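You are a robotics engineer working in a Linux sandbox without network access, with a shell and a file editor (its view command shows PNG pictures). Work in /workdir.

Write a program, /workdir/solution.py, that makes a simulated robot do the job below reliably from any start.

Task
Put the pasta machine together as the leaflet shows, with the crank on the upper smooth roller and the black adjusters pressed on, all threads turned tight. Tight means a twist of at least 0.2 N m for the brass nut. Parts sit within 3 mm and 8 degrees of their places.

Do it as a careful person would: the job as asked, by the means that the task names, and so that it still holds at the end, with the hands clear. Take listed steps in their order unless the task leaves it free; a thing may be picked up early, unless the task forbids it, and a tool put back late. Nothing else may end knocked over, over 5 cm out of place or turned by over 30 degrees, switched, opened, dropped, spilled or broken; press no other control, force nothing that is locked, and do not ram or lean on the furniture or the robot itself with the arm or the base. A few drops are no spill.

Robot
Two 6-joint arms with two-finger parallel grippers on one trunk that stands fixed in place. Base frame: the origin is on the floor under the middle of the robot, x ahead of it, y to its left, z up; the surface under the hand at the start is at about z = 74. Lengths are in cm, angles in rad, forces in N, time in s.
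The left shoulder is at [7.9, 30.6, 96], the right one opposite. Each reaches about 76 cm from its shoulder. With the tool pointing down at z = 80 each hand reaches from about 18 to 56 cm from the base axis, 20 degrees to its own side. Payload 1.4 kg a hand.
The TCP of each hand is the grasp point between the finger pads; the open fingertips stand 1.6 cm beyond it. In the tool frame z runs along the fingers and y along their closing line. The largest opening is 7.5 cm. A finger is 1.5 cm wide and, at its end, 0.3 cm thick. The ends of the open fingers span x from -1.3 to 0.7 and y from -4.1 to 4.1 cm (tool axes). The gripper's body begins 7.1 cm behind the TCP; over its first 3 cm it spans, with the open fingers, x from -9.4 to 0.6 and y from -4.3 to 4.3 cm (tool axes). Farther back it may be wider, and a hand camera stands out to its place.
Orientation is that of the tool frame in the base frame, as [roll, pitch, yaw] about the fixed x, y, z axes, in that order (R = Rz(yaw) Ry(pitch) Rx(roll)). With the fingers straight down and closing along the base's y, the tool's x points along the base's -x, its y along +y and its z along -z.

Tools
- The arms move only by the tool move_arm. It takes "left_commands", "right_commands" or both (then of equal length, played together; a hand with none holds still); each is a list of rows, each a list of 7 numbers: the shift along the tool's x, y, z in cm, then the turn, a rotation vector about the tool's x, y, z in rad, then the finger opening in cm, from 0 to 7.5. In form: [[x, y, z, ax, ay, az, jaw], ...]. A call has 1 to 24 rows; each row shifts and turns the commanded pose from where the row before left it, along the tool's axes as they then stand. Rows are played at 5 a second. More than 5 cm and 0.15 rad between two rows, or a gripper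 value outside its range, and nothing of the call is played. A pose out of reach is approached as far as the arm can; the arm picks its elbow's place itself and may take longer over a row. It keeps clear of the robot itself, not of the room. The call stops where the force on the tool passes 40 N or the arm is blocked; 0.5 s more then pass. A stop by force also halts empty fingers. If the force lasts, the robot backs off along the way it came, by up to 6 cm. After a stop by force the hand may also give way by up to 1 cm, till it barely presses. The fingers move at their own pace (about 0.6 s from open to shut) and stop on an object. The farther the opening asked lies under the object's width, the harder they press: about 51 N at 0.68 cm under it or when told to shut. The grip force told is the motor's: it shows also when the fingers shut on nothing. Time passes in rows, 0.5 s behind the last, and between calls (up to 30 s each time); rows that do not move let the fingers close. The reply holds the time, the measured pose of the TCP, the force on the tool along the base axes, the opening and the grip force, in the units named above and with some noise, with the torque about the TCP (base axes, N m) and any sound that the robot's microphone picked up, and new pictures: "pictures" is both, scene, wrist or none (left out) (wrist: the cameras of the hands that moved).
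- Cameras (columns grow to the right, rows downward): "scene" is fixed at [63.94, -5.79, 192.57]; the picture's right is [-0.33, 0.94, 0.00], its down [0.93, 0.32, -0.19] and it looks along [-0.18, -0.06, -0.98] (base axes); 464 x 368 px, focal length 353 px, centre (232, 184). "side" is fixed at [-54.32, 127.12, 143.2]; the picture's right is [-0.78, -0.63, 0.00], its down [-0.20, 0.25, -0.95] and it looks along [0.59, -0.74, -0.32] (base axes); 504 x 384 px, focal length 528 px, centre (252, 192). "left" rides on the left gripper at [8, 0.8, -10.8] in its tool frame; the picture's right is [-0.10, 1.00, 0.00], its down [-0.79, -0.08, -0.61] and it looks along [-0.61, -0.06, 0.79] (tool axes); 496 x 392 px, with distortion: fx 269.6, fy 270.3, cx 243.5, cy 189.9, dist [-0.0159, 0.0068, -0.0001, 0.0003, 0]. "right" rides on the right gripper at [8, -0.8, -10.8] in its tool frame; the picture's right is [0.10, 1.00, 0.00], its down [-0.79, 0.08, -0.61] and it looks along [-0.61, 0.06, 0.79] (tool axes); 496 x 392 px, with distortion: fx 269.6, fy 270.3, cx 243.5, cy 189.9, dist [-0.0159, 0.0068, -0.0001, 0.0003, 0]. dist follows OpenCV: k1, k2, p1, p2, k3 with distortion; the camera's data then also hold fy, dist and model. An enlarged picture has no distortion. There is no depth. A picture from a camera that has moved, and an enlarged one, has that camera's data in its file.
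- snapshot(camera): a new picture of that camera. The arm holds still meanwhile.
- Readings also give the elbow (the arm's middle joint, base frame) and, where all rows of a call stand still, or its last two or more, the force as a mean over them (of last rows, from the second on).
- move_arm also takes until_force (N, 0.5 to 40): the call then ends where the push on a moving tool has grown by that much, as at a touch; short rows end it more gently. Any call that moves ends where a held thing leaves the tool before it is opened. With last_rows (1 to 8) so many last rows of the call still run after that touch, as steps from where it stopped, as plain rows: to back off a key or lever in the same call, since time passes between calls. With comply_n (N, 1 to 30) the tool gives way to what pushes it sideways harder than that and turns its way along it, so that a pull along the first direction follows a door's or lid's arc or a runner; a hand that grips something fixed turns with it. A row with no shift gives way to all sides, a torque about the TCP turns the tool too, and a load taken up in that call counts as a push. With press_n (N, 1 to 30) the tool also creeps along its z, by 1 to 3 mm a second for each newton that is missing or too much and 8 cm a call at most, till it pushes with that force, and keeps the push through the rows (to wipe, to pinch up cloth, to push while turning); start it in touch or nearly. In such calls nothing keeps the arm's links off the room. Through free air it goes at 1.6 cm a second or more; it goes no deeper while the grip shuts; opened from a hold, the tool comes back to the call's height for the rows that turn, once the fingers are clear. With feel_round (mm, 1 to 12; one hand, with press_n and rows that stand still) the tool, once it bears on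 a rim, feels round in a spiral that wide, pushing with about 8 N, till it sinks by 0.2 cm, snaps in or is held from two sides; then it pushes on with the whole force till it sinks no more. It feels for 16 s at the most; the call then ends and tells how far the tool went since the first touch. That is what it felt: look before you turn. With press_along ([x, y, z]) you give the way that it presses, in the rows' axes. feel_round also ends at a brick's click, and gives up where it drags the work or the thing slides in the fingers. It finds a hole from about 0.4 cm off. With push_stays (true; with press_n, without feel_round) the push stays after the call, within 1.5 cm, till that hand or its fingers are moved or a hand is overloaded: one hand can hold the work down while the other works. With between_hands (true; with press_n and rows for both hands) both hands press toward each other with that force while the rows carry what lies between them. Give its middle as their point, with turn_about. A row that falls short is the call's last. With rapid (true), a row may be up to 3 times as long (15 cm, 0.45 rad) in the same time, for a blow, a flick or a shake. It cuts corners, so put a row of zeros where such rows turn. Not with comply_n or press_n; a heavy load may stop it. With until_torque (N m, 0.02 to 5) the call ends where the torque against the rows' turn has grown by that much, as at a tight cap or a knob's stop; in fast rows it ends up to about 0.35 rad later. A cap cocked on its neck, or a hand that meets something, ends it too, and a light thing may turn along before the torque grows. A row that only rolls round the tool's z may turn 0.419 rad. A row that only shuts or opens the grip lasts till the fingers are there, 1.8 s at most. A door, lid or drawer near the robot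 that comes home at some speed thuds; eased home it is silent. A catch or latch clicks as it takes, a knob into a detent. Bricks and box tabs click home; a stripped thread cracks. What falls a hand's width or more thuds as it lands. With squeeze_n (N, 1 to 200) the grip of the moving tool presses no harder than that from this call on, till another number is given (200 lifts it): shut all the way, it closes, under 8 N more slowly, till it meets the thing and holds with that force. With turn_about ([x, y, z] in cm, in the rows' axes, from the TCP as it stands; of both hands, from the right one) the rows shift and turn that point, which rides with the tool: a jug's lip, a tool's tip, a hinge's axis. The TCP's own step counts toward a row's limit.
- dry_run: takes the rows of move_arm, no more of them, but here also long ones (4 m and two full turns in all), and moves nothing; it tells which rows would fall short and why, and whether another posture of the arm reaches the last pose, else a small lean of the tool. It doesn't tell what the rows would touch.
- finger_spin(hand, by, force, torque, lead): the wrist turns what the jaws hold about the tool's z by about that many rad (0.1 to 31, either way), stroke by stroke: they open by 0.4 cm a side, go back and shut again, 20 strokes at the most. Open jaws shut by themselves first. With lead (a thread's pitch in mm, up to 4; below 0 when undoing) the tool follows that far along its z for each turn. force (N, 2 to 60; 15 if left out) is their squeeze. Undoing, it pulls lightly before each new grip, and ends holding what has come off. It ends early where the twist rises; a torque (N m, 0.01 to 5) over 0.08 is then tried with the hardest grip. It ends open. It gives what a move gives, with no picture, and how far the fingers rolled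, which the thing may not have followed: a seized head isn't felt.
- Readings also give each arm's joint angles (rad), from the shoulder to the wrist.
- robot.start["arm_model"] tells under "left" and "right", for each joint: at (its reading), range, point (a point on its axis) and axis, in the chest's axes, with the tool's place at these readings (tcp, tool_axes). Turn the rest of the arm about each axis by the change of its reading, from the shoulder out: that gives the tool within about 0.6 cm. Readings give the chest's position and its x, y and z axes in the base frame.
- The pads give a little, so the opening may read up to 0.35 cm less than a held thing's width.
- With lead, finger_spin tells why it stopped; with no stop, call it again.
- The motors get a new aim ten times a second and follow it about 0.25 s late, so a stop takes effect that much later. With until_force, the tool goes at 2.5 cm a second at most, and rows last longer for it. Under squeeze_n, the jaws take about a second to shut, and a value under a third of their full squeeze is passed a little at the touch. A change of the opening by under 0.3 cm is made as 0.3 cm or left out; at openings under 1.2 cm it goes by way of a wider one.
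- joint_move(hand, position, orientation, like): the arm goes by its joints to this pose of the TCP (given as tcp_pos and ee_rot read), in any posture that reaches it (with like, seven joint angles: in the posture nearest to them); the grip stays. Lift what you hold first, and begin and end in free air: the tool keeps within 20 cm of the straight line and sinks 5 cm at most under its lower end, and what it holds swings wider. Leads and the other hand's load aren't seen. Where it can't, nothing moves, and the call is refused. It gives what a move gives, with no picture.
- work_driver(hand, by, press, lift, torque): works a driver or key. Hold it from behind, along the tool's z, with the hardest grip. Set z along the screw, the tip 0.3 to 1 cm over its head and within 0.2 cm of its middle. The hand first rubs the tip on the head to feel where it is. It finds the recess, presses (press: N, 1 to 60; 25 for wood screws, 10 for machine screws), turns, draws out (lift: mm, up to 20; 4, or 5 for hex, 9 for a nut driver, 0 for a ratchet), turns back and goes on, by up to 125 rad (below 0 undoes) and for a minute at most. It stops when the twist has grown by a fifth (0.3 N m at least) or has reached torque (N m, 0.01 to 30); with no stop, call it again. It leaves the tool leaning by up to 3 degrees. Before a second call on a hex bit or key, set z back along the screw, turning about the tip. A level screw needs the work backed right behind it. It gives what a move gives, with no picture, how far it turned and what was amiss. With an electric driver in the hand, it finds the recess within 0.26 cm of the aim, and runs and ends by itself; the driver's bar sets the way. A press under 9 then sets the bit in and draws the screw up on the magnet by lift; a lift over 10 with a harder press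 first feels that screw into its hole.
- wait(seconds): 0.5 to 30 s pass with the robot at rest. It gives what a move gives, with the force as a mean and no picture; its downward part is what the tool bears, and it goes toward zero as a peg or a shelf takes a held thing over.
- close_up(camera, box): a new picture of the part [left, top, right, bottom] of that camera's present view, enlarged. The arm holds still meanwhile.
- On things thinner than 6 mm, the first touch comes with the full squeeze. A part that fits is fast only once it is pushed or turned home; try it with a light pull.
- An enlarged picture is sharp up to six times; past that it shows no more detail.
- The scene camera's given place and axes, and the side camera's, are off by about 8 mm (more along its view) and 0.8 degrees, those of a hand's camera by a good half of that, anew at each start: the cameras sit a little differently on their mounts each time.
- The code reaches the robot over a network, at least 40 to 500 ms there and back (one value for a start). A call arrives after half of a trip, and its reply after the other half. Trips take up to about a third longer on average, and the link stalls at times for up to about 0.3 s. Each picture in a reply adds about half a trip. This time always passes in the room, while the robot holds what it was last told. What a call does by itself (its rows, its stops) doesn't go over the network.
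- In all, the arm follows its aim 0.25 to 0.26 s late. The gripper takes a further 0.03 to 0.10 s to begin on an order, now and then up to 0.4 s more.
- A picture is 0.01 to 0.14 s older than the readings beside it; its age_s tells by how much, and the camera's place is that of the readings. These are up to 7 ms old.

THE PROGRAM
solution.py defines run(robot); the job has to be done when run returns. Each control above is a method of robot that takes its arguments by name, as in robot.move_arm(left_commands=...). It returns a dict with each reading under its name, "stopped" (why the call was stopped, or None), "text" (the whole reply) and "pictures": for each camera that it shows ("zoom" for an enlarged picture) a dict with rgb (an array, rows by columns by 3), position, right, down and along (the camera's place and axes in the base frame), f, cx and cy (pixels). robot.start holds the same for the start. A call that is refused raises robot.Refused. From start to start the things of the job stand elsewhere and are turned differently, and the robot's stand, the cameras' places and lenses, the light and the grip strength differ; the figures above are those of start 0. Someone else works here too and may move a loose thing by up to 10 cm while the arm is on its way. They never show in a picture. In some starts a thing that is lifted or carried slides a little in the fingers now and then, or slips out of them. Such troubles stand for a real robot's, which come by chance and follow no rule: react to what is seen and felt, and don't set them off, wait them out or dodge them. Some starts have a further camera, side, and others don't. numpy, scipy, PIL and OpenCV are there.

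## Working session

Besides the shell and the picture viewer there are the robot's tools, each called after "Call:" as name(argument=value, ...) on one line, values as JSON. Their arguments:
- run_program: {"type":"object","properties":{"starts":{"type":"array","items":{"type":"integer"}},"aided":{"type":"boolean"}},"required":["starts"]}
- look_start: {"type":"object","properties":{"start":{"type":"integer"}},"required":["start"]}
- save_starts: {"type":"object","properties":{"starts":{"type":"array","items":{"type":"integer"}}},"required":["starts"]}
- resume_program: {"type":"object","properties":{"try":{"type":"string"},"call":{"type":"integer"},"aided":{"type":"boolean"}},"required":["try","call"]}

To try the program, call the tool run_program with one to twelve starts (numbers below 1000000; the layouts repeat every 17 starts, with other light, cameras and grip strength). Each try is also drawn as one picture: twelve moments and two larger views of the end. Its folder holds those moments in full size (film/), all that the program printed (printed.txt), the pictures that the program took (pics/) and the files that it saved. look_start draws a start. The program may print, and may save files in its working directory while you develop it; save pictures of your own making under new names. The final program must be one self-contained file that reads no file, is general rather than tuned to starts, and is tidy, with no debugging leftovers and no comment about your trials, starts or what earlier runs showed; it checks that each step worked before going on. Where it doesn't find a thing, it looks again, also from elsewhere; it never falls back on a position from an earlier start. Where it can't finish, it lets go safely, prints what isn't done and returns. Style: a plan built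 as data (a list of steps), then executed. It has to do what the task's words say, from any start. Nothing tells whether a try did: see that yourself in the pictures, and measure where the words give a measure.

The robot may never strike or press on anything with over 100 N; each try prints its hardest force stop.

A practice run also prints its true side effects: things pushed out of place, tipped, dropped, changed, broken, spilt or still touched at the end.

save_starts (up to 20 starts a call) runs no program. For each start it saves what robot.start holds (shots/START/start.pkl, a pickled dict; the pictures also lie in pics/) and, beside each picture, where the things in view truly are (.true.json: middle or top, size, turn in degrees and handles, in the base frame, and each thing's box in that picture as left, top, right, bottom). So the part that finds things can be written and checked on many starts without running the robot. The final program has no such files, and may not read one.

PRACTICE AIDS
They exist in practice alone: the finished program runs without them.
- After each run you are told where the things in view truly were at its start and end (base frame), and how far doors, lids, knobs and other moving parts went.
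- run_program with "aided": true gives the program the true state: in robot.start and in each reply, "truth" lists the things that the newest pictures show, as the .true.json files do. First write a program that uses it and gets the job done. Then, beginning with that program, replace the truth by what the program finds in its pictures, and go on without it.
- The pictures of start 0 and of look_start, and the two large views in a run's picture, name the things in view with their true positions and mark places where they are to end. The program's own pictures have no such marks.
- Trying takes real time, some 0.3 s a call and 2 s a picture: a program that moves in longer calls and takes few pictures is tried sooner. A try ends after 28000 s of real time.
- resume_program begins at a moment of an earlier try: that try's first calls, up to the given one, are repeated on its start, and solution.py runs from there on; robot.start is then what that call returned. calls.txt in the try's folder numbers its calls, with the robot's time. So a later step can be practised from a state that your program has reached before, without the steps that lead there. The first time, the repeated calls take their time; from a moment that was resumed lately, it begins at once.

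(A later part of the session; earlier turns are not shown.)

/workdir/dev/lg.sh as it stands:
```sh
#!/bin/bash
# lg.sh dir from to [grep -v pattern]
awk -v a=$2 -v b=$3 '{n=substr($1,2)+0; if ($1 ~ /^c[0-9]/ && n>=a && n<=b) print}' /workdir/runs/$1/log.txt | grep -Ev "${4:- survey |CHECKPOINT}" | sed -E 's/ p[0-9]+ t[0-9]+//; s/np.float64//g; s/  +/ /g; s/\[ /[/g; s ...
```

```bash
cd /workdir; cat src/i_arm.py src/g_kinds.py
```

```text
# ---------------------------------------------------------------- the arms

class Friction:
    """Learns how far each joint's command has to lead it, from the lead that is left when the joint stops."""

    LOCAL = np.array([1.5, 2.5, 2.5, 2.5, 2.0, 2.0]) * 1e-3

    def __init__(self):
        base, per_load = np.array([6, 9, 8, 19, 15, 14]) * 1e-3, np.array([0, 1.7, 1.6, 4, 4, 0]) * 1e-3
        self.terms = np.stack([base, per_load, *np.zeros((3, 6))], 1)
        self.P = np.array([np.diag(np.square([0.3 * b, 0.3 * p, 0.5 * p, l, l])) for b, p, l in zip(base, per_load, self.LOCAL)])
        self.posture = np.zeros(6)

    @staticmethod
    def features(way, torque):
        return np.stack([way, way * np.abs(torque), torque, way, np.ones(6)], 1)

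    def lead(self, way, torque):
        return (self.terms * self.features(way, torque)).sum(1)

    def learn(self, q, way, torque, lead):
        keep = np.ones(5)
        keep[3:] = math.exp(-0.03 - np.linalg.norm(q - self.posture) / 0.6)
        self.posture, self.terms = q, self.terms * keep
        self.P = self.P * np.outer(keep, keep) + np.eye(5) * (1 - keep ** 2) * self.LOCAL[:, None, None] ** 2
        surprise = lead - self.lead(way, torque)
        for j, row in enumerate(self.features(way, torque)):
            if way[j]:
                pull = self.P[j] @ row
                total = row @ pull + 0.8e-3 ** 2
                total = max(total, surprise[j] ** 2 / 16)
                self.terms[j] += pull * surprise[j] / total
                self.P[j] -= np.outer(pull, pull) / total


class Arm:
    """One arm: where it truly is, and commands that take it to true poses in spite of friction."""

    def __init__(self, robot, hand, calibration):
        self.robot, self.hand, self.calibration = robot, hand, calibration
        self.kin, self.friction = Kinematics(robot.start, hand), Friction()
        self.command = read_pose(robot.start, hand)
        self.lens = robot.start["pictures"][hand]
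        self.stated_mount = inv(self.command) @ camera_pose(self.lens)
        self.jaw, self.load, self.adrift, self.calls, self.heard = WIDEST, 0.0, True, 0, ""
        self.held, self.hold, self.gripped, self.partner = None, None, None, None
        self.note(robot.start)

    def note(self, reply):
        """Takes in the readings of a reply; pose and joint readings together are steadier than either."""
        q, T = read_joints(reply, self.hand), read_pose(reply, self.hand)
        weights = np.repeat([1 / 0.01, 1 / 1e-3], 3)
        J = self.kin.jacobian(q, T[:3, 3]) * weights[:, None]
        self.read = q + np.linalg.solve(J.T @ J + np.eye(6) / 0.4e-3 ** 2, J.T @ (weights * offset_of(T, self.kin.forward(q))))
        self.width, self.reply = reply[self.hand + "_grip_width"], reply
        self.aim = self.kin.solve(self.command)[0][0]
        self.torque = self.kin.holding_torque(self.read) + STIFFNESS * (self.aim - self.read)

    @property
    def q(self):
        return self.read + self.calibration.error(self.hand, self.torque)

    @property
    def tool(self):
        return self.kin.forward(self.q)

    @property
    def mount(self):
        return self.calibration.mount(self.hand, self.stated_mount)

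    @property
    def camera(self):
        return self.tool @ self.mount

    @property
    def grasp(self):
        """The held thing's pose in the tool frame."""
        return self.mount @ self.hold

    def solids(self):
        """Shapes and poses of the arm, its hand and what that holds."""
        held = [(self.held.shape, self.tool @ self.grasp)] if self.held else []
        joints = [self.kin.root, *self.kin.solve(self.tool)[2][0]]
        return [(hand_shape(self.width), self.tool), (WRIST, self.tool), *map(limb, joints, joints[1:]), *held]

    def lowest(self, tools, openings):
        """The height of the hand's lowest point at each of these tool poses."""
        balls = hand_balls(0, self.stated_mount[1, 3])
        heights = tools[:, 2, :3] @ balls[:, :3].T - balls[:, 3]
        fingers = heights[:, :2 * len(FINGER)].min(1) - np.abs(tools[:, 2, 1]) * openings / 2
        return tools[:, 2, 3] + np.minimum(fingers, heights[:, 2 * len(FINGER):].min(1))

    def balls(self, tools, opening):
        """Centres (n, balls, 3) and radii of the balls that fill hand and arm at these tool poses."""
        tools, own = np.reshape(tools, (-1, 4, 4)), hand_balls(opening, self.stated_mount[1, 3])
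        elbow, wrist, centre = np.moveaxis(self.kin.solve(tools)[2], 1, 0)
        links = [a + s * (b - a) for a, b in ((self.kin.root + 0 * elbow, elbow), (elbow, wrist)) for s in np.linspace(0.2, 1, 5)]
        links = np.stack(links + [(wrist + centre) / 2], 1)
        hand = own[:, :3] @ tools[:, :3, :3].transpose(0, 2, 1) + tools[:, None, :3, 3]
        return np.concatenate([hand, links], 1), np.concatenate([own[:, 3], np.full(links.shape[1], LINK_RADIUS)])

    def torque_for(self, q, force, point=None):
        """Joint torques with which the hand pushes with this force (N) at a point of the tool frame."""
        at = apply(self.kin.forward(q), (0, 0, 0) if point is None else point)
        return self.kin.jacobian(q, at)[:3].T @ force / 100

    def aims(self, path, force=(0, 0, 0), point=None):
        """Commanded joint angles that make the true ones follow a path, and the way each joint is last driven."""
        stuck, way, aims = self.q, np.zeros(6), []
        for q in path:
            driven = np.abs(q - stuck) > 0.0008
            way = np.where(driven, np.sign(q - stuck), way)
            stuck = np.where(driven, q, stuck)
            own = self.kin.holding_torque(q)
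            extra = self.torque_for(q, EZ * self.load) + self.torque_for(q, np.array(force, float), point)
            lead = self.friction.lead(way, own + extra) + extra / STIFFNESS
            aims.append(stuck - self.calibration.error(self.hand, own + STIFFNESS * lead) + lead)
        return aims, way

    def rows(self, aims):
        """Rows that lead the commanded pose through these joint angles."""
        rows = []
        for q in aims:
            start, goal = self.command, self.kin.forward(np.clip(q, self.kin.least, self.kin.limits[:, 1]))
            distance, angle = gap(start, goal)
            count = math.ceil(max(distance / 4.9, angle / 0.147, 1e-6))
            for k in range(count):
                after = between(start, goal, (k + 1) / count)
                step = inv(self.command) @ after
                rows.append([*step[:3, 3].tolist(), *rotvec(step).tolist(), self.jaw])
                self.command = after
        return rows

    def still(self, count):
        return [[0, 0, 0, 0, 0, 0, self.jaw]] * count

    def halted(self, reply):
        """After a stop the commands of both arms start afresh at about the read poses."""
        for arm in (self, self.partner):
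            arm.command, arm.adrift = read_pose(reply, arm.hand), True
            arm.note(reply)

    def play(self, rows, **options):
        for first in range(0, len(rows), 24):
            reply = self.robot.move_arm(**{self.hand + "_commands": rows[first:first + 24]}, **options)
            self.heard, self.calls = self.heard + str(reply.get("heard", "")), self.calls + 1
            if reply["stopped"]:
                trace("stopped", self.hand, reply["stopped"])
                self.halted(reply)
                if "left the tool" in reply["stopped"]:
                    self.note(self.robot.wait(seconds=1.0))
                return False
            self.adrift |= "out of reach" in reply["text"]
        self.note(reply)
        return True

    def anchor(self):
        """Sets the commanded pose, which creeps off its reckoning over many calls, to a known one; needs free air."""
        here = self.kin.forward(self.read)
        for T in (self.command, here)[int(gap(self.command, here)[0] > 3):]:
            try:
                reply = self.robot.joint_move(hand=self.hand, position=T[:3, 3].tolist(),
                                              orientation=Rotation.from_matrix(T[:3, :3]).as_euler("xyz").tolist())
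            except self.robot.Refused:
                continue
            self.command, self.adrift, self.calls = T, False, 0
            return self.note(reply)

    def follow(self, path, free=True, rest=1, force=(0, 0, 0), point=None):
        """Moves along true joint angles; in free air the outcome teaches the friction model."""
        aims, way = self.aims(path, force, point)
        before = self.q
        done = self.play(self.rows(aims) + self.still(rest))
        if done and free and not self.adrift:
            extra = self.torque_for(self.read, EZ * self.load)
            own = self.kin.holding_torque(self.read) + extra
            lead = self.aim - self.read - extra / STIFFNESS
            record("friction", self.hand, self.read, way, own, lead, self.friction.lead(way, own), self.q - before, path[-1] - self.q, len(path), rest)
            self.friction.learn(self.read, way, own, lead)
        return done

    def line(self, goal, step, start=None):
        start = self.tool if start is None else start
        distance, angle = gap(start, goal)
        bend = np.ptp(self.kin.solve(np.array([start, goal]))[0][:, 2])
        count = math.ceil(max(distance, 25 * angle, 20 * bend, 0.01) / step)
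        shares = np.arange(1, count + 1) / count
        if count > 1:
            shares = np.concatenate([[0.25 / count], shares[:-1], [1 - 0.3 / count, 1]])
        return list(self.kin.solve(np.array([between(start, goal, s) for s in shares]))[0])

    def glide(self, goal, step=1.5, **options):
        return self.follow(self.line(goal, step), **options)

    def miss(self, goal, point=(0, 0, 0)):
        """From a point of the tool frame to where it would be at the goal."""
        return apply(goal, point) - apply(self.tool, point)

    def reach(self, goal, tolerance, point=(0, 0, 0), tries=3, step=1.0):
        """Glides to a pose through free air, and again while a point of the tool misses its place by too much; gives the miss."""
        for _ in range(tries):
            if not self.glide(goal, step):
                raise Trouble(f"the {self.hand} hand met something")
            record("reach", self.hand, self.miss(goal, point))
            if np.linalg.norm(self.miss(goal, point)) < tolerance:
                break
        return np.linalg.norm(self.miss(goal, point))

    def relax(self):
        """Brings the command back to where the arm is, so that it presses on nothing."""
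        self.play(self.rows([(self.aim + self.read) / 2, self.read]))

    def grip(self, opening, **options):
        self.jaw = float(np.clip(opening, 0, WIDEST))
        return self.play(self.still(2), **options)


def play_together(rows):
    """Plays rows for both arms at once."""
    length = max(map(len, rows.values())) + 2
    rows = {arm: own + arm.still(length - len(own)) for arm, own in rows.items()}
    leader = next(iter(rows))
    for first in range(0, length, 24):
        reply = leader.robot.move_arm(**{arm.hand + "_commands": own[first:first + 24] for arm, own in rows.items()})
        if reply["stopped"]:
            return leader.halted(reply)
    for arm in rows:
        arm.note(reply)
# ---------------------------------------------------------------- kinds of things: how they rest and how they are gripped

class Rest:
    """One way of lying on the table, and how far a thing may depart from it when it lies on a rack.

    fee is the price of putting a thing down like this."""

    def __init__(self, shape, R=np.eye(4), turns=2 * math.pi, lift=0.0, slack=0.08, tilt=(0.4, 0.4), fee=0.0):
        self.down = shift(z=-apply(R, shape.corners)[:, 2].min()) @ R
        self.T, self.turns, self.slack, self.tilt, self.fee = moved(self.down, (0, 0, lift)), turns, slack, tilt, fee

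    def spread(self, T, sideways, yaw=10.0):
        return spread((sideways, sideways, self.slack), (*self.tilt, yaw), T @ inv(self.T))


class Grip:
    """A tool pose in a part's frame, for fingers that open by slack. A poor grip serves only to bring the part to a handier place."""

    def __init__(self, T, width, slack, cost, poor, settled):
        self.T, self.width, self.slack, self.cost, self.poor, self.settled = T, width, slack, cost, poor, settled

    def room(self, solids):
        """How close the open hand comes to the part itself."""
        balls = hand_balls(self.width + self.slack)
        balls = np.vstack([balls - (0, 0, back, 0) for back in (0, 0.7, 1.5, 3)])
        return (solids.distance(apply(self.T, balls[:, :3])) - balls[:, 3]).min()


def grips(point, closing, width, pitches, backs, approach=-EZ, cost=0.0, poor=False, skews=(0,), banks=(0,), depth=0.0, slack=1.3):
    """Grips that close on a point: skewed about the approach, banked toward one finger, tipped about the closing line
    and held back along the fingers. depth is the part's size across the closing line, which widens a skewed grip."""
    found = []
    for across, pitch, back, askew, bank in itertools.product((closing, -closing), pitches, backs, skews, banks):
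        square = pose(point, np.array([np.cross(across, approach), across, approach]).T)
        reach = turn(EY, -pitch * DEG) @ shift(z=-back)
        price = cost + 3 * poor + 2 * (back - backs[0]) + abs(askew) / 10 + abs(bank) / 10
        span = width * math.cos(askew * DEG) + depth * math.sin(abs(askew) * DEG)
        found.append(Grip(square @ turn(EZ, askew * DEG) @ turn(EX, bank * DEG) @ reach, width,
                          (0.8 if poor else slack) + span - width, price, poor, square @ reach))
    return found


class Kind:
    def __init__(self, name, shape, girth, rests, grips=(), axis=EZ, order=1, weight=0.2, sure=0.65):
        self.name, self.shape, self.girth, self.weight, self.sure = name, shape, girth, weight, sure
        solids = Solids([(shape, np.eye(4))])
        self.grips = [grip for grip in grips if grip.room(solids) > -0.1]
        self.rests = [Rest(shape, **rest) for rest in rests]
        self.twins = np.array([turn(axis, k * 2 * math.pi / order) for k in range(order)])

    def rest_of(self, T):
        return max(self.rests, key=lambda rest: (rest.T @ self.twins)[:, 2, :3].dot(T[2, :3]).max())

    def twin_nearest(self, T, reference):
        """Of the poses in which the thing looks the same, the one most like the reference."""
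        poses = T @ self.twins
        return poses[np.einsum("nij,ij->n", poses[:, :3, :3], reference[:3, :3]).argmax()]


HALF, QUARTER, ROUND = math.pi, math.pi / 2, 72
SKEWS = (-32, -22, -11, 0, 11, 22, 32)
TIPS = (-56, -50, -42, -33, -22, -11, 0, 11, 22, 33, 42, 50, 56)
RIGHTING = [sign * a for a in (38, 45, 52, 70, 90, 110, 128, 135, 142, 160, 180) for sign in (1, -1)]
UPSIDE_DOWN = turn(EY, HALF)

ROD = 8.3
BASE = Kind("base", base_shape(), 3.0, [{}], [g for x in (-ROD, ROD) for a in range(0, 180, 15)
                                             for g in grips((x, 0, 5.8), rot(EZ * a * DEG) @ EX, 2.0, (42, 50), (0.3,))])
FRAME = Kind("side frame", frame_shape(), 1.0,
             [dict(turns=HALF, lift=0.7, slack=0.3, tilt=(0.7, 1.5), fee=20.0), dict(R=turn(EY, QUARTER), tilt=(3, 3), slack=0.3, fee=12.0)],
             grips((0, 0, 7.8), EX, 1.4, TIPS, (0.0, 0.8), slack=3.6) + grips((0, 0, 7.8), EX, 1.4, TIPS, (0.0, 0.8), cost=3)
             + grips((0, 0, 6.5), EY, 5.7, RIGHTING[:10], (1.1, 1.45), poor=True)
             + [g for side in (1, -1) for z in (5.8, 8.3) for g in grips((0, 0, z), EY, 5.7, TIPS[::2], (1.3,), side * EX, z - 5, True)]
             + [g for side in (1, -1) for y in (5.37, -5.37)
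                for g in grips((0, y, 7.5), EY, 2.45, TIPS[::2], (1.4,), side * EX, 4, True, (-18, 0, 18), depth=0.4)]
             + [g for point, approach in (((0, 5, 2.5), -EY), ((0, -5, 2.5), EY), ((0, 5, 6.5), -EY), ((0, -5, 6.5), EY), ((0, 0, 1.7), EZ))
                for g in grips(point, EX, 1.4, TIPS[::2], (0.4,), approach, 2, True)], order=2, weight=3.9)
RIBBED, SMOOTH = (Kind(name + " roller", roller_shape(name == "ribbed"), 1.0, [dict(lift=0.8, slack=0.7, tilt=(0.1, 2))],
                       grips((0, 0, 0), EY, 2.6, TIPS[2:-2], (0.4, 0.8))
                       + [g for x in (-6, -3, 0, 3, 6) for g in grips((x, 0, 0), EY, 2.6, (-42, -20, 0, 20, 42), (0.7, 1.3), cost=abs(x) / 2, poor=True)],
                       EX, ROUND, weight, sure=0.55) for name, weight in (("ribbed", 3.0), ("smooth", 4.2)))
SPINDLE = Shape().rod(0, (0, 0), -7.5, 7.5, 1.3).rod(0, (0, 0), -11.2, 11.2, 0.66).finish()
GEAR = np.array([(x, math.cos(a * DEG), math.sin(a * DEG)) for x in (-9.95, -9.65, -9.35) for a in range(0, 360, 15)])
BLOCK = Kind("slide block", block_shape(), 0.6,
             [dict(turns=HALF), dict(R=UPSIDE_DOWN, turns=HALF, fee=12.0)]
             + [dict(R=turn(EX, a * DEG), tilt=(3, 0.4), fee=8.0) for a in (90, 67.6)] + [dict(R=turn(EY, a * DEG), tilt=(0.4, 3), fee=12.0) for a in (90, 59.5)],
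             grips((0, 0, 1.6), EX, 2.4, TIPS, (0.8, 1.15))
             + [g for closing, width, depth in ((EX, 2.4, 1.9), (EY, 1.9, 2.4))
                for g in grips((0, 0, 1.35), closing, width, (0, 22, 42, 50, 54, 56), (1.0, 1.4), poor=True, skews=SKEWS, depth=depth)
                + [g for z, bank, cost in ((1.25, 12, 0), (1.3, 20, 1), (1.55, 31, 8))
                   for g in grips((0, 0, z), closing, width, (54, 56), (1.4,), -EZ, cost, True, SKEWS[1:-1], (-bank, bank), depth)]
                + grips((0, 0, 1.25), closing, width, RIGHTING, (1.0, 1.45), poor=True)], order=2, weight=0.05)
BAR = Kind("top bar", bar_shape(), 0.6,
           [dict(lift=0.6, slack=0.7, tilt=(8, 3)), dict(R=turn(EY, QUARTER), fee=12.0), dict(R=turn(EY, -QUARTER), fee=12.0),
            dict(R=UPSIDE_DOWN @ turn(EX, -5.7 * DEG), tilt=(1, 3), fee=12.0), dict(R=turn(EX, QUARTER), fee=30.0)],
           grips((0, 0, 0.7), EX, 1.6, TIPS, (0.9, 1.2)) + grips((0, -2, 0.7), EX, 1.6, TIPS, (0.9, 1.2), cost=1)
           + grips((0, 1.6, 0.7), EX, 1.6, TIPS, (0.9, 1.2), cost=1)
           + [g for y in (-5.8, 5.8) for g in grips((0, y, 0.8), EX, 1.6, (-56, -45, 45, 56), (1.3,), cost=2, poor=True, skews=(-20, 0, 20), depth=1.5)]
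           + [g for a in range(-45, 46, 15) for g in grips((0, 3.5, 1.8), rot(EZ * a * DEG) @ EY, 0.6, TIPS, (1.2,), cost=abs(a) / 20, poor=True)]
           + grips((0, 3.5, 1.7), EY, 0.6, RIGHTING[:6], (1.4,), poor=True) + grips((0, 2, 0.6), EX, 1.6, RIGHTING, (1.0, 1.4), poor=True)
           + [g for side in (1, -1) for g in grips((0, 0, 0.6), EZ, 1.2, TIPS[2:-2], (1.1,), approach=side * EX, poor=True)],
           weight=1.0)
PIN = with_pin(Shape(0.05)).finish()
FLIPS = np.array([shift(z=0.6) @ R @ shift(z=-0.6) for R in (np.eye(4), turn(EZ, HALF), turn(EY, HALF), turn(EX, HALF))])
NUT = Kind("brass nut", nut_shape(), 0.7,
           [dict(turns=0), dict(R=UPSIDE_DOWN, turns=0, fee=12.0)] + [dict(R=turn(EY, a * DEG), tilt=(0.4, 3), fee=8.0) for a in (90, 62)],
           grips((0, 0, 1.35), EX, 2.44, TIPS, (0.8, 1.15)) + grips((0, 0, 1.2), EX, 2.44, RIGHTING, (1.0, 1.45), poor=True)
           + grips((0, 0, 1.35), EX, 2.44, (56,), (1.1, 1.4), poor=True, banks=(-20, -12, 0, 12, 20))
           + grips((0, 0, 1.6), EX, 2.44, (56,), (1.4,), cost=6, poor=True, banks=(-31, 31))
           + grips((0, 0, 0.95), EZ, 1.9, (0,), (0.7, 1.2), EX, poor=True, skews=(-15, 0, 15), depth=2.0), order=ROUND)
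GUARD = Kind("gear guard", guard_shape(), 1.2, [{}] + [dict(R=turn(axis, side * QUARTER), fee=12.0) for axis in (EY, EX) for side in (1, -1)],
             grips((-0.85, 0, 10.0), EY, 5.0, TIPS, (0.9, 1.2)) + grips((-0.85, 0, 10.0), EX, 0.94, TIPS, (0.9, 1.2), cost=9)
             + grips((-0.85, 0, 9.9), EY, 5.0, RIGHTING[:10], (1.45,), cost=2, poor=True)
             + grips((-0.85, 0, 10.0), EX, 0.94, TIPS, (0.9,), poor=True, skews=(-15, 0, 15), depth=1.5)
             + grips((-0.85, 0, 10.0), EX, 0.94, RIGHTING[6:10], (0.9,), cost=3, poor=True), weight=1.0)
ADJUSTER = Kind("adjuster", adjuster_shape(), 0.6,
                [dict(R=turn(EY, QUARTER), tilt=(0.4, 6)), dict(turns=0), dict(R=UPSIDE_DOWN, turns=0, fee=12.0),
                 dict(R=turn(EY, 79 * DEG), tilt=(0.4, 3), fee=4.0)],
                grips((0, 0, 2.7), EX, 2.3, (0, *range(-135, -29, 15), *range(30, 136, 15)), (0.3, 0.8, 1.1))
                + grips((0, 0, 2.5), EX, 2.3, RIGHTING[12:], (1.0, 1.4), poor=True)
                + grips((0, 0, 1.7), EZ, 3.4, (0,), (0.7, 1.2), EX, poor=True, skews=(-15, 0, 15), depth=2.0), order=ROUND, weight=0.1)
CRANK = Kind("crank", crank_shape(), 0.7, [dict(R=turn(EX, side * QUARTER)) for side in (1, -1)],
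             [g for side in (1, -1) for g in grips((5.6, 0, -5.5), EZ, 2.0, TIPS[2:-2], (0.8, 1.0), -side * EY)
              + grips((5.6, 0, -5.5), EZ, 2.0, TIPS, (1.2,), -side * EY, poor=True, skews=(-20, 0, 20), depth=2.0)
              + grips((2.95, 0, -2.8), EX, 0.5, TIPS, (1.1,), -side * EY, poor=True, skews=(-20, 0, 20), depth=2.0)], weight=0.8, sure=0.6)
ROLLER_RACK = Kind("roller rack", roller_rack_shape(), 2.5, [dict(turns=HALF)])
FRAME_RACK = Kind("frame rack", frame_rack_shape(), 1.0, [dict(turns=HALF)])
BAR_RACK = Kind("bar rack", bar_rack_shape(), 0.5, [dict(turns=HALF)])
KIT = {GUARD: 1, FRAME: 2, RIBBED: 2, SMOOTH: 2, BAR: 2, CRANK: 1, BLOCK: 4, NUT: 2, ADJUSTER: 2, ROLLER_RACK: 1, FRAME_RACK: 1, BAR_RACK: 1}
```

```bash
cd /workdir; bash dev/lg.sh 055_start113 1215 1282 "survey|friction" | cut -c1-220 | head -120; sed -n 1240,1246p runs/055_start113/calls.txt | cut -c1-250; sed -n 1272,1278p runs/055_start113/calls.txt | cut -c1-250
```

```text
c1215 measure adjuster support .87 seen 148 [0. 0. .01] [-.26 -.05 0.]
c1215 CHECKPOINT 24 real 2289 cpu 351
c1215 STEP press home the adjuster at the crank end
c1215 CHECKPOINT 25 real 2289 cpu 351
c1215 STEP fit the crank
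c1220 rivals [((.64), .77, .0, 0)]
c1220 thing crank score .71 [.16 -.35 -.21] turn .2 [40.93 -42.07 74.43]
c1220 pick right crank off .44 .2 room .18 margin .75
c1223 closing [-.02 .15 .07]
c1226 held crank support .67 seen 225 [0. .08 .06] [.43 -2. -.79] width 1.85
c1228 held crank support .68 seen 225 [0. .01 .02] [.07 -.39 .04] width 1.85
c1230 put crank [.05 -.07 -.18]
c1237 rivals [((.61), .53, .0, 0)]
c1237 thing crank score .75 [-.13 -.08 .19] turn 1.5 [37.92 -19.65 74.83]
c1237 pick left crank off .21 1.5 room .34 margin .79
c1239 closing [.14 .06 .1]
c1242 held crank support .69 seen 272 [-0. -.07 -.18] [-1. 1.3 -.29] width 1.85
c1243 TEXT ['stopped in row 6 (left hand): the held thing left the tool; the commanded pose is now the measured one'] None
c1243 stopped left stopped in row 6 (left hand): the held thing left the tool; the commanded pose is now the measured one
c1244 LOST crank [37.58 -17.66 93.42]
c1244 TROUBLE the crank slipped out of the fingers 
c1264 sight None support .83 seen 778 strain .5 [.03 0. .02] [-.01 0. -0.]
c1264 STEP fit the crank
c1267 rivals [((.83), .98, .0, 1), ((.53), .75, .0, 0), ((.8), .98, .0, 1)]
c1267 thing crank score .84 [-.07 -.15 .12] turn 1.1 [32. -16.84 74.76]
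c1267 pick left crank off .18 1.1 room .64 margin .34
c1271 closing [-.21 .27 -.01]
c1274 held crank support .70 seen 378 [-.07 -.03 -.18] [.04 -1.36 .55] width 1.85
c1275 TEXT ['heard: thud, thud', 'stopped in row 6 (left hand): the held thing left the tool; the commanded pose is now the measured one'] 'thud, thud'
c1275 stopped left stopped in row 6 (left hand): the held thing left the tool; the commanded pose is now the measured one
c1276 LOST crank [34.21 -18.85 92.4]
c1276 TROUBLE the crank slipped out of the fingers 
1240 2280.4 s move_arm
1241 2282.8 s move_arm
1242 2283.0 s close_up
1243 2288.8 s move_arm
1244 2290.6 s wait
1245 2291.8 s wait
1246 2292.8 s joint_move
1272 2328.9 s move_arm
1273 2331.3 s move_arm
1274 2331.5 s close_up
1275 2337.7 s move_arm
1276 2339.4 s wait
1277 2340.6 s wait
1278 2341.5 s joint_move
```

View /workdir/runs/055_start113/film.png

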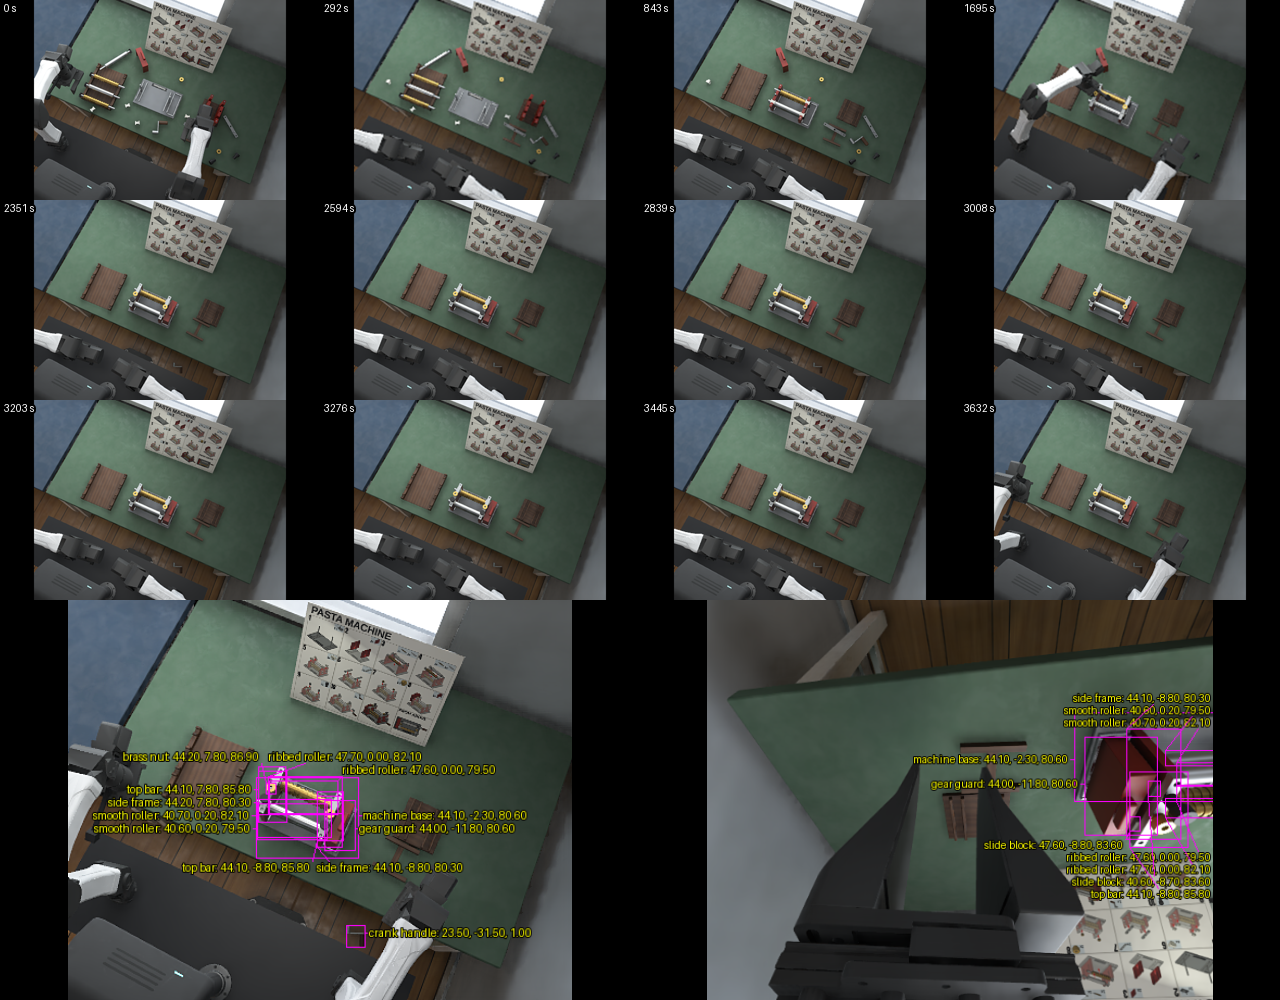

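```bash
cd /workdir; bash dev/lg.sh 055_start116 189 260 "survey|friction|rivals" | cut -c1-220 | head -60; grep -E "^c(16|225) " runs/055_start116/log.txt | grep -i "smooth" | cut -c1-250|head; cat dev/t_cal.py | head -60
```

```text
c189 measure smooth roller support .84 seen 132 [0. -.01 -.07] [0. -.39 0.]
c189 CHECKPOINT 7 real 317 cpu 43
c189 STEP fit the lower ribbed roller
c192 thing ribbed roller score .86 [-.1 .2 .35] turn 1.0 [52.72 35.71 76.51]
c192 pick left ribbed roller off .42 1.0 room .99 margin .62
c195 closing [-.01 .12 -.04]
c198 held ribbed roller support .86 seen 189 [-.06 -.01 -.04] [.09 .23 .26] width 2.56
c200 sight left support .81 seen 312 strain 1.6 [.01 .04 -0.] [.06 0. .11]
c200 held ribbed roller support .87 seen 190 [-0. 0. -0.] [-.02 .06 -.02] width 2.56
c200 approach room [2.02 2.95] [1.21 1.] [.33 -.25 7.5] [-.16 .2 -.4]
c201 move [6.75 4.5] [0. 0. 0.] .0 -> [.03 -.07 4.66] [.07 .04 -.08] [-1.1, .3, -1.3]
c202 move 1.1604082260675366 [.01 -.04 0.] .0 -> [-.02 -.07 1.31] [.01 -.08 .05] [-.3, .1, -1.5]
c203 move .3 [.01 -.04 0.] .0 -> [-0. -.07 .53] [.07 -.18 .02] [.5, .3, -2.9]
c204 move -1.2 [-0. -.03 0.] .0 -> [.01 -.05 .16] [.36 -.11 -.03] [-4.8, 2.7, 10.5]
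c208 measure ribbed roller support .89 seen 134 [-0. -0. .08] [-0. -.01 .17]
c208 CHECKPOINT 8 real 346 cpu 46
c208 STEP fit the upper smooth roller
c210 thing smooth roller score 1.04 [.12 .67 -.95] turn 1.5 [69.25 43.44 75.01]
c210 pick left smooth roller off 1.14 1.5 room -.81 margin .25
c210 TROUBLE no hand can get at the smooth roller 
c225 sight None support .86 seen 973 strain .3 [.2 -.03 .01] [.01 .08 .01]
c225 STEP fit the upper smooth roller
c229 thing smooth roller score 1.03 [.19 .56 -.92] turn 1.2 [69.3 43.35 75.]
c229 pick left smooth roller off 1.08 1.2 room -.82 margin .24
c229 TROUBLE no hand can get at the smooth roller 
c244 sight None support .86 seen 973 strain .2 [.1 -.01 .01] [.01 .04 .01]
c247 sight left support .74 seen 956 strain 1.4 [.01 -.08 .04] [-.1 -.06 .4]
c247 sight left support .75 seen 976 strain 1.9 [-.02 -.04 .17] [-.01 -.29 .33]
c249 sight left support .78 seen 903 strain 6.2 [-.12 .19 -.01] [.27 .16 -.17]
c252 sight right support .73 seen 707 strain 5.1 [-.11 -.07 -.07] [-.17 .09 -.2]
c252 sight right support .79 seen 703 strain 2.3 [-.25 -.02 -.1] [-.27 -.16 -.38]
c255 sight right support .78 seen 1065 strain 4.0 [.16 -.12 .1] [.1 -.11 .08]
c255 STEP fit the upper smooth roller
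c258 thing smooth roller score .96 [-.04 .8 -.64] turn .9 [69.06 43.66 75.22]
c258 pick left smooth roller off 1.01 .9 room -.55 margin .27
c258 TROUBLE no hand can get at the smooth roller 
c16 p12 t7 survey smooth roller [([69.1, 42.2, 76.0], -83, np.float64(0.8)), ([46.5, 33.2, 76.1], -74, np.float64(0.79))]
c225 p79 t394 survey smooth roller [([69.1, 42.8, 75.9], -83, np.float64(0.79))]
c225 p79 t394 STEP fit the upper smooth roller
from lib import *
import lib
cv2.setNumThreads(1)
lib.record=lambda *a:None; lib.snap=lambda *a:None; lib.trace=lambda *a:None
def recs(run):
    f=open(f'../runs/{run}/rec.pkl','rb'); out=[]
    try:
        while 1: out.append(pickle.load(f))
    except EOFError: return out
def restore(f):
    class U(pickle.Unpickler):
        def persistent_load(s,n): return None if n=='ROBOT' else eval(n)
        def find_class(s,m,n): return globals()[n] if n in globals() and not m.startswith(('numpy','copy')) else super().find_class(m,n)
    return U(open(f,'rb')).load()
def load_view(f):
    d=pickle.load(open(f,'rb')); v=View.__new__(View); v.rgb=cv2.imdecode(d['rgb'],1); v.f,v.c,v.size,v.T=d['f'],d['c'],d['size'],d['T']; v.maps={}; v.paints=None; return v
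def looks(run):
    L=[l.split() for l in open(f'../runs/{run}/log.txt') if ' sight ' in l]; R=[a for a in recs(run) if a[0]=='sight']; out={}
    for l,a in zip(L,R):
        if a[1]: out[int(l[0][1:])]=a
    return out
def first_state(run): return restore(sorted(glob.glob(f'../runs/{run}/state_*.pkl'),key=lambda f:int(f.split('_')[-1][:-4]))[0])
def broad(run):
    w=first_state(run); res=[]
    for c,a in list(looks(run).items())[:12]:
        v=load_view(f'../runs/{run}/ov/{c:04d}_machine.pkl'); v.T=a[2]; arm=w.arms[a[1][0]]
        others=[(hand_shape(7.5),v.T@inv(arm.mount))]; t0=time.time()
        body=Body(BASE.shape,Unknown(np.eye(4),spread(.6,2.0),(0,0,4))); best=None
        for T in [np.eye(4)]+scatter(v,BASE.shape,np.eye(4),spread(.5,1.8),np.array([0,0,4.]),others):
            b=Body(BASE.shape,Unknown(np.eye(4),spread(.8,2.5),(0,0,4))); b.where.T=T
            fit([(v,None)],[b]+[Body(s,P,matched=False) for s,P in others],(6,4,3,3,2))
            if best is None or b.support>best.support: best=b
        o=best.where.offset
        res.append('%.2f>%.2f(%.1f,%.1f)'%(a[4],best.support,np.linalg.norm(o[:3]),np.linalg.norm(o[3:])/DEG))
    print(run[4:],' '.join(res),'%.1fs'%(time.time()-t0),flush=True)
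def replay(run):
    w=first_state(run); res=[]; t0=time.time(); log=[]
    for t in w.things: t.fell=False
    lib.trace=lambda *a: log.append(a[2].split())
    for c,a in list(looks(run).items())[:12]:
        v=load_view(f'../runs/{run}/ov/{c:04d}_machine.pkl'); arm=w.arms[a[1][0]]; arm.read,arm.torque=a[1][1:]; log.clear()
        w.sight_machine(arm,v); res.append('|'.join('%s/%.0f'%(l[1][1:],float(l[5])) for l in log))
    print(run[4:],' '.join(res),'%.0fs'%(time.time()-t0),'level %.2f'%w.level,flush=True)
if __name__=='__main__':
    for r in sys.argv[1:]: replay(r)
```

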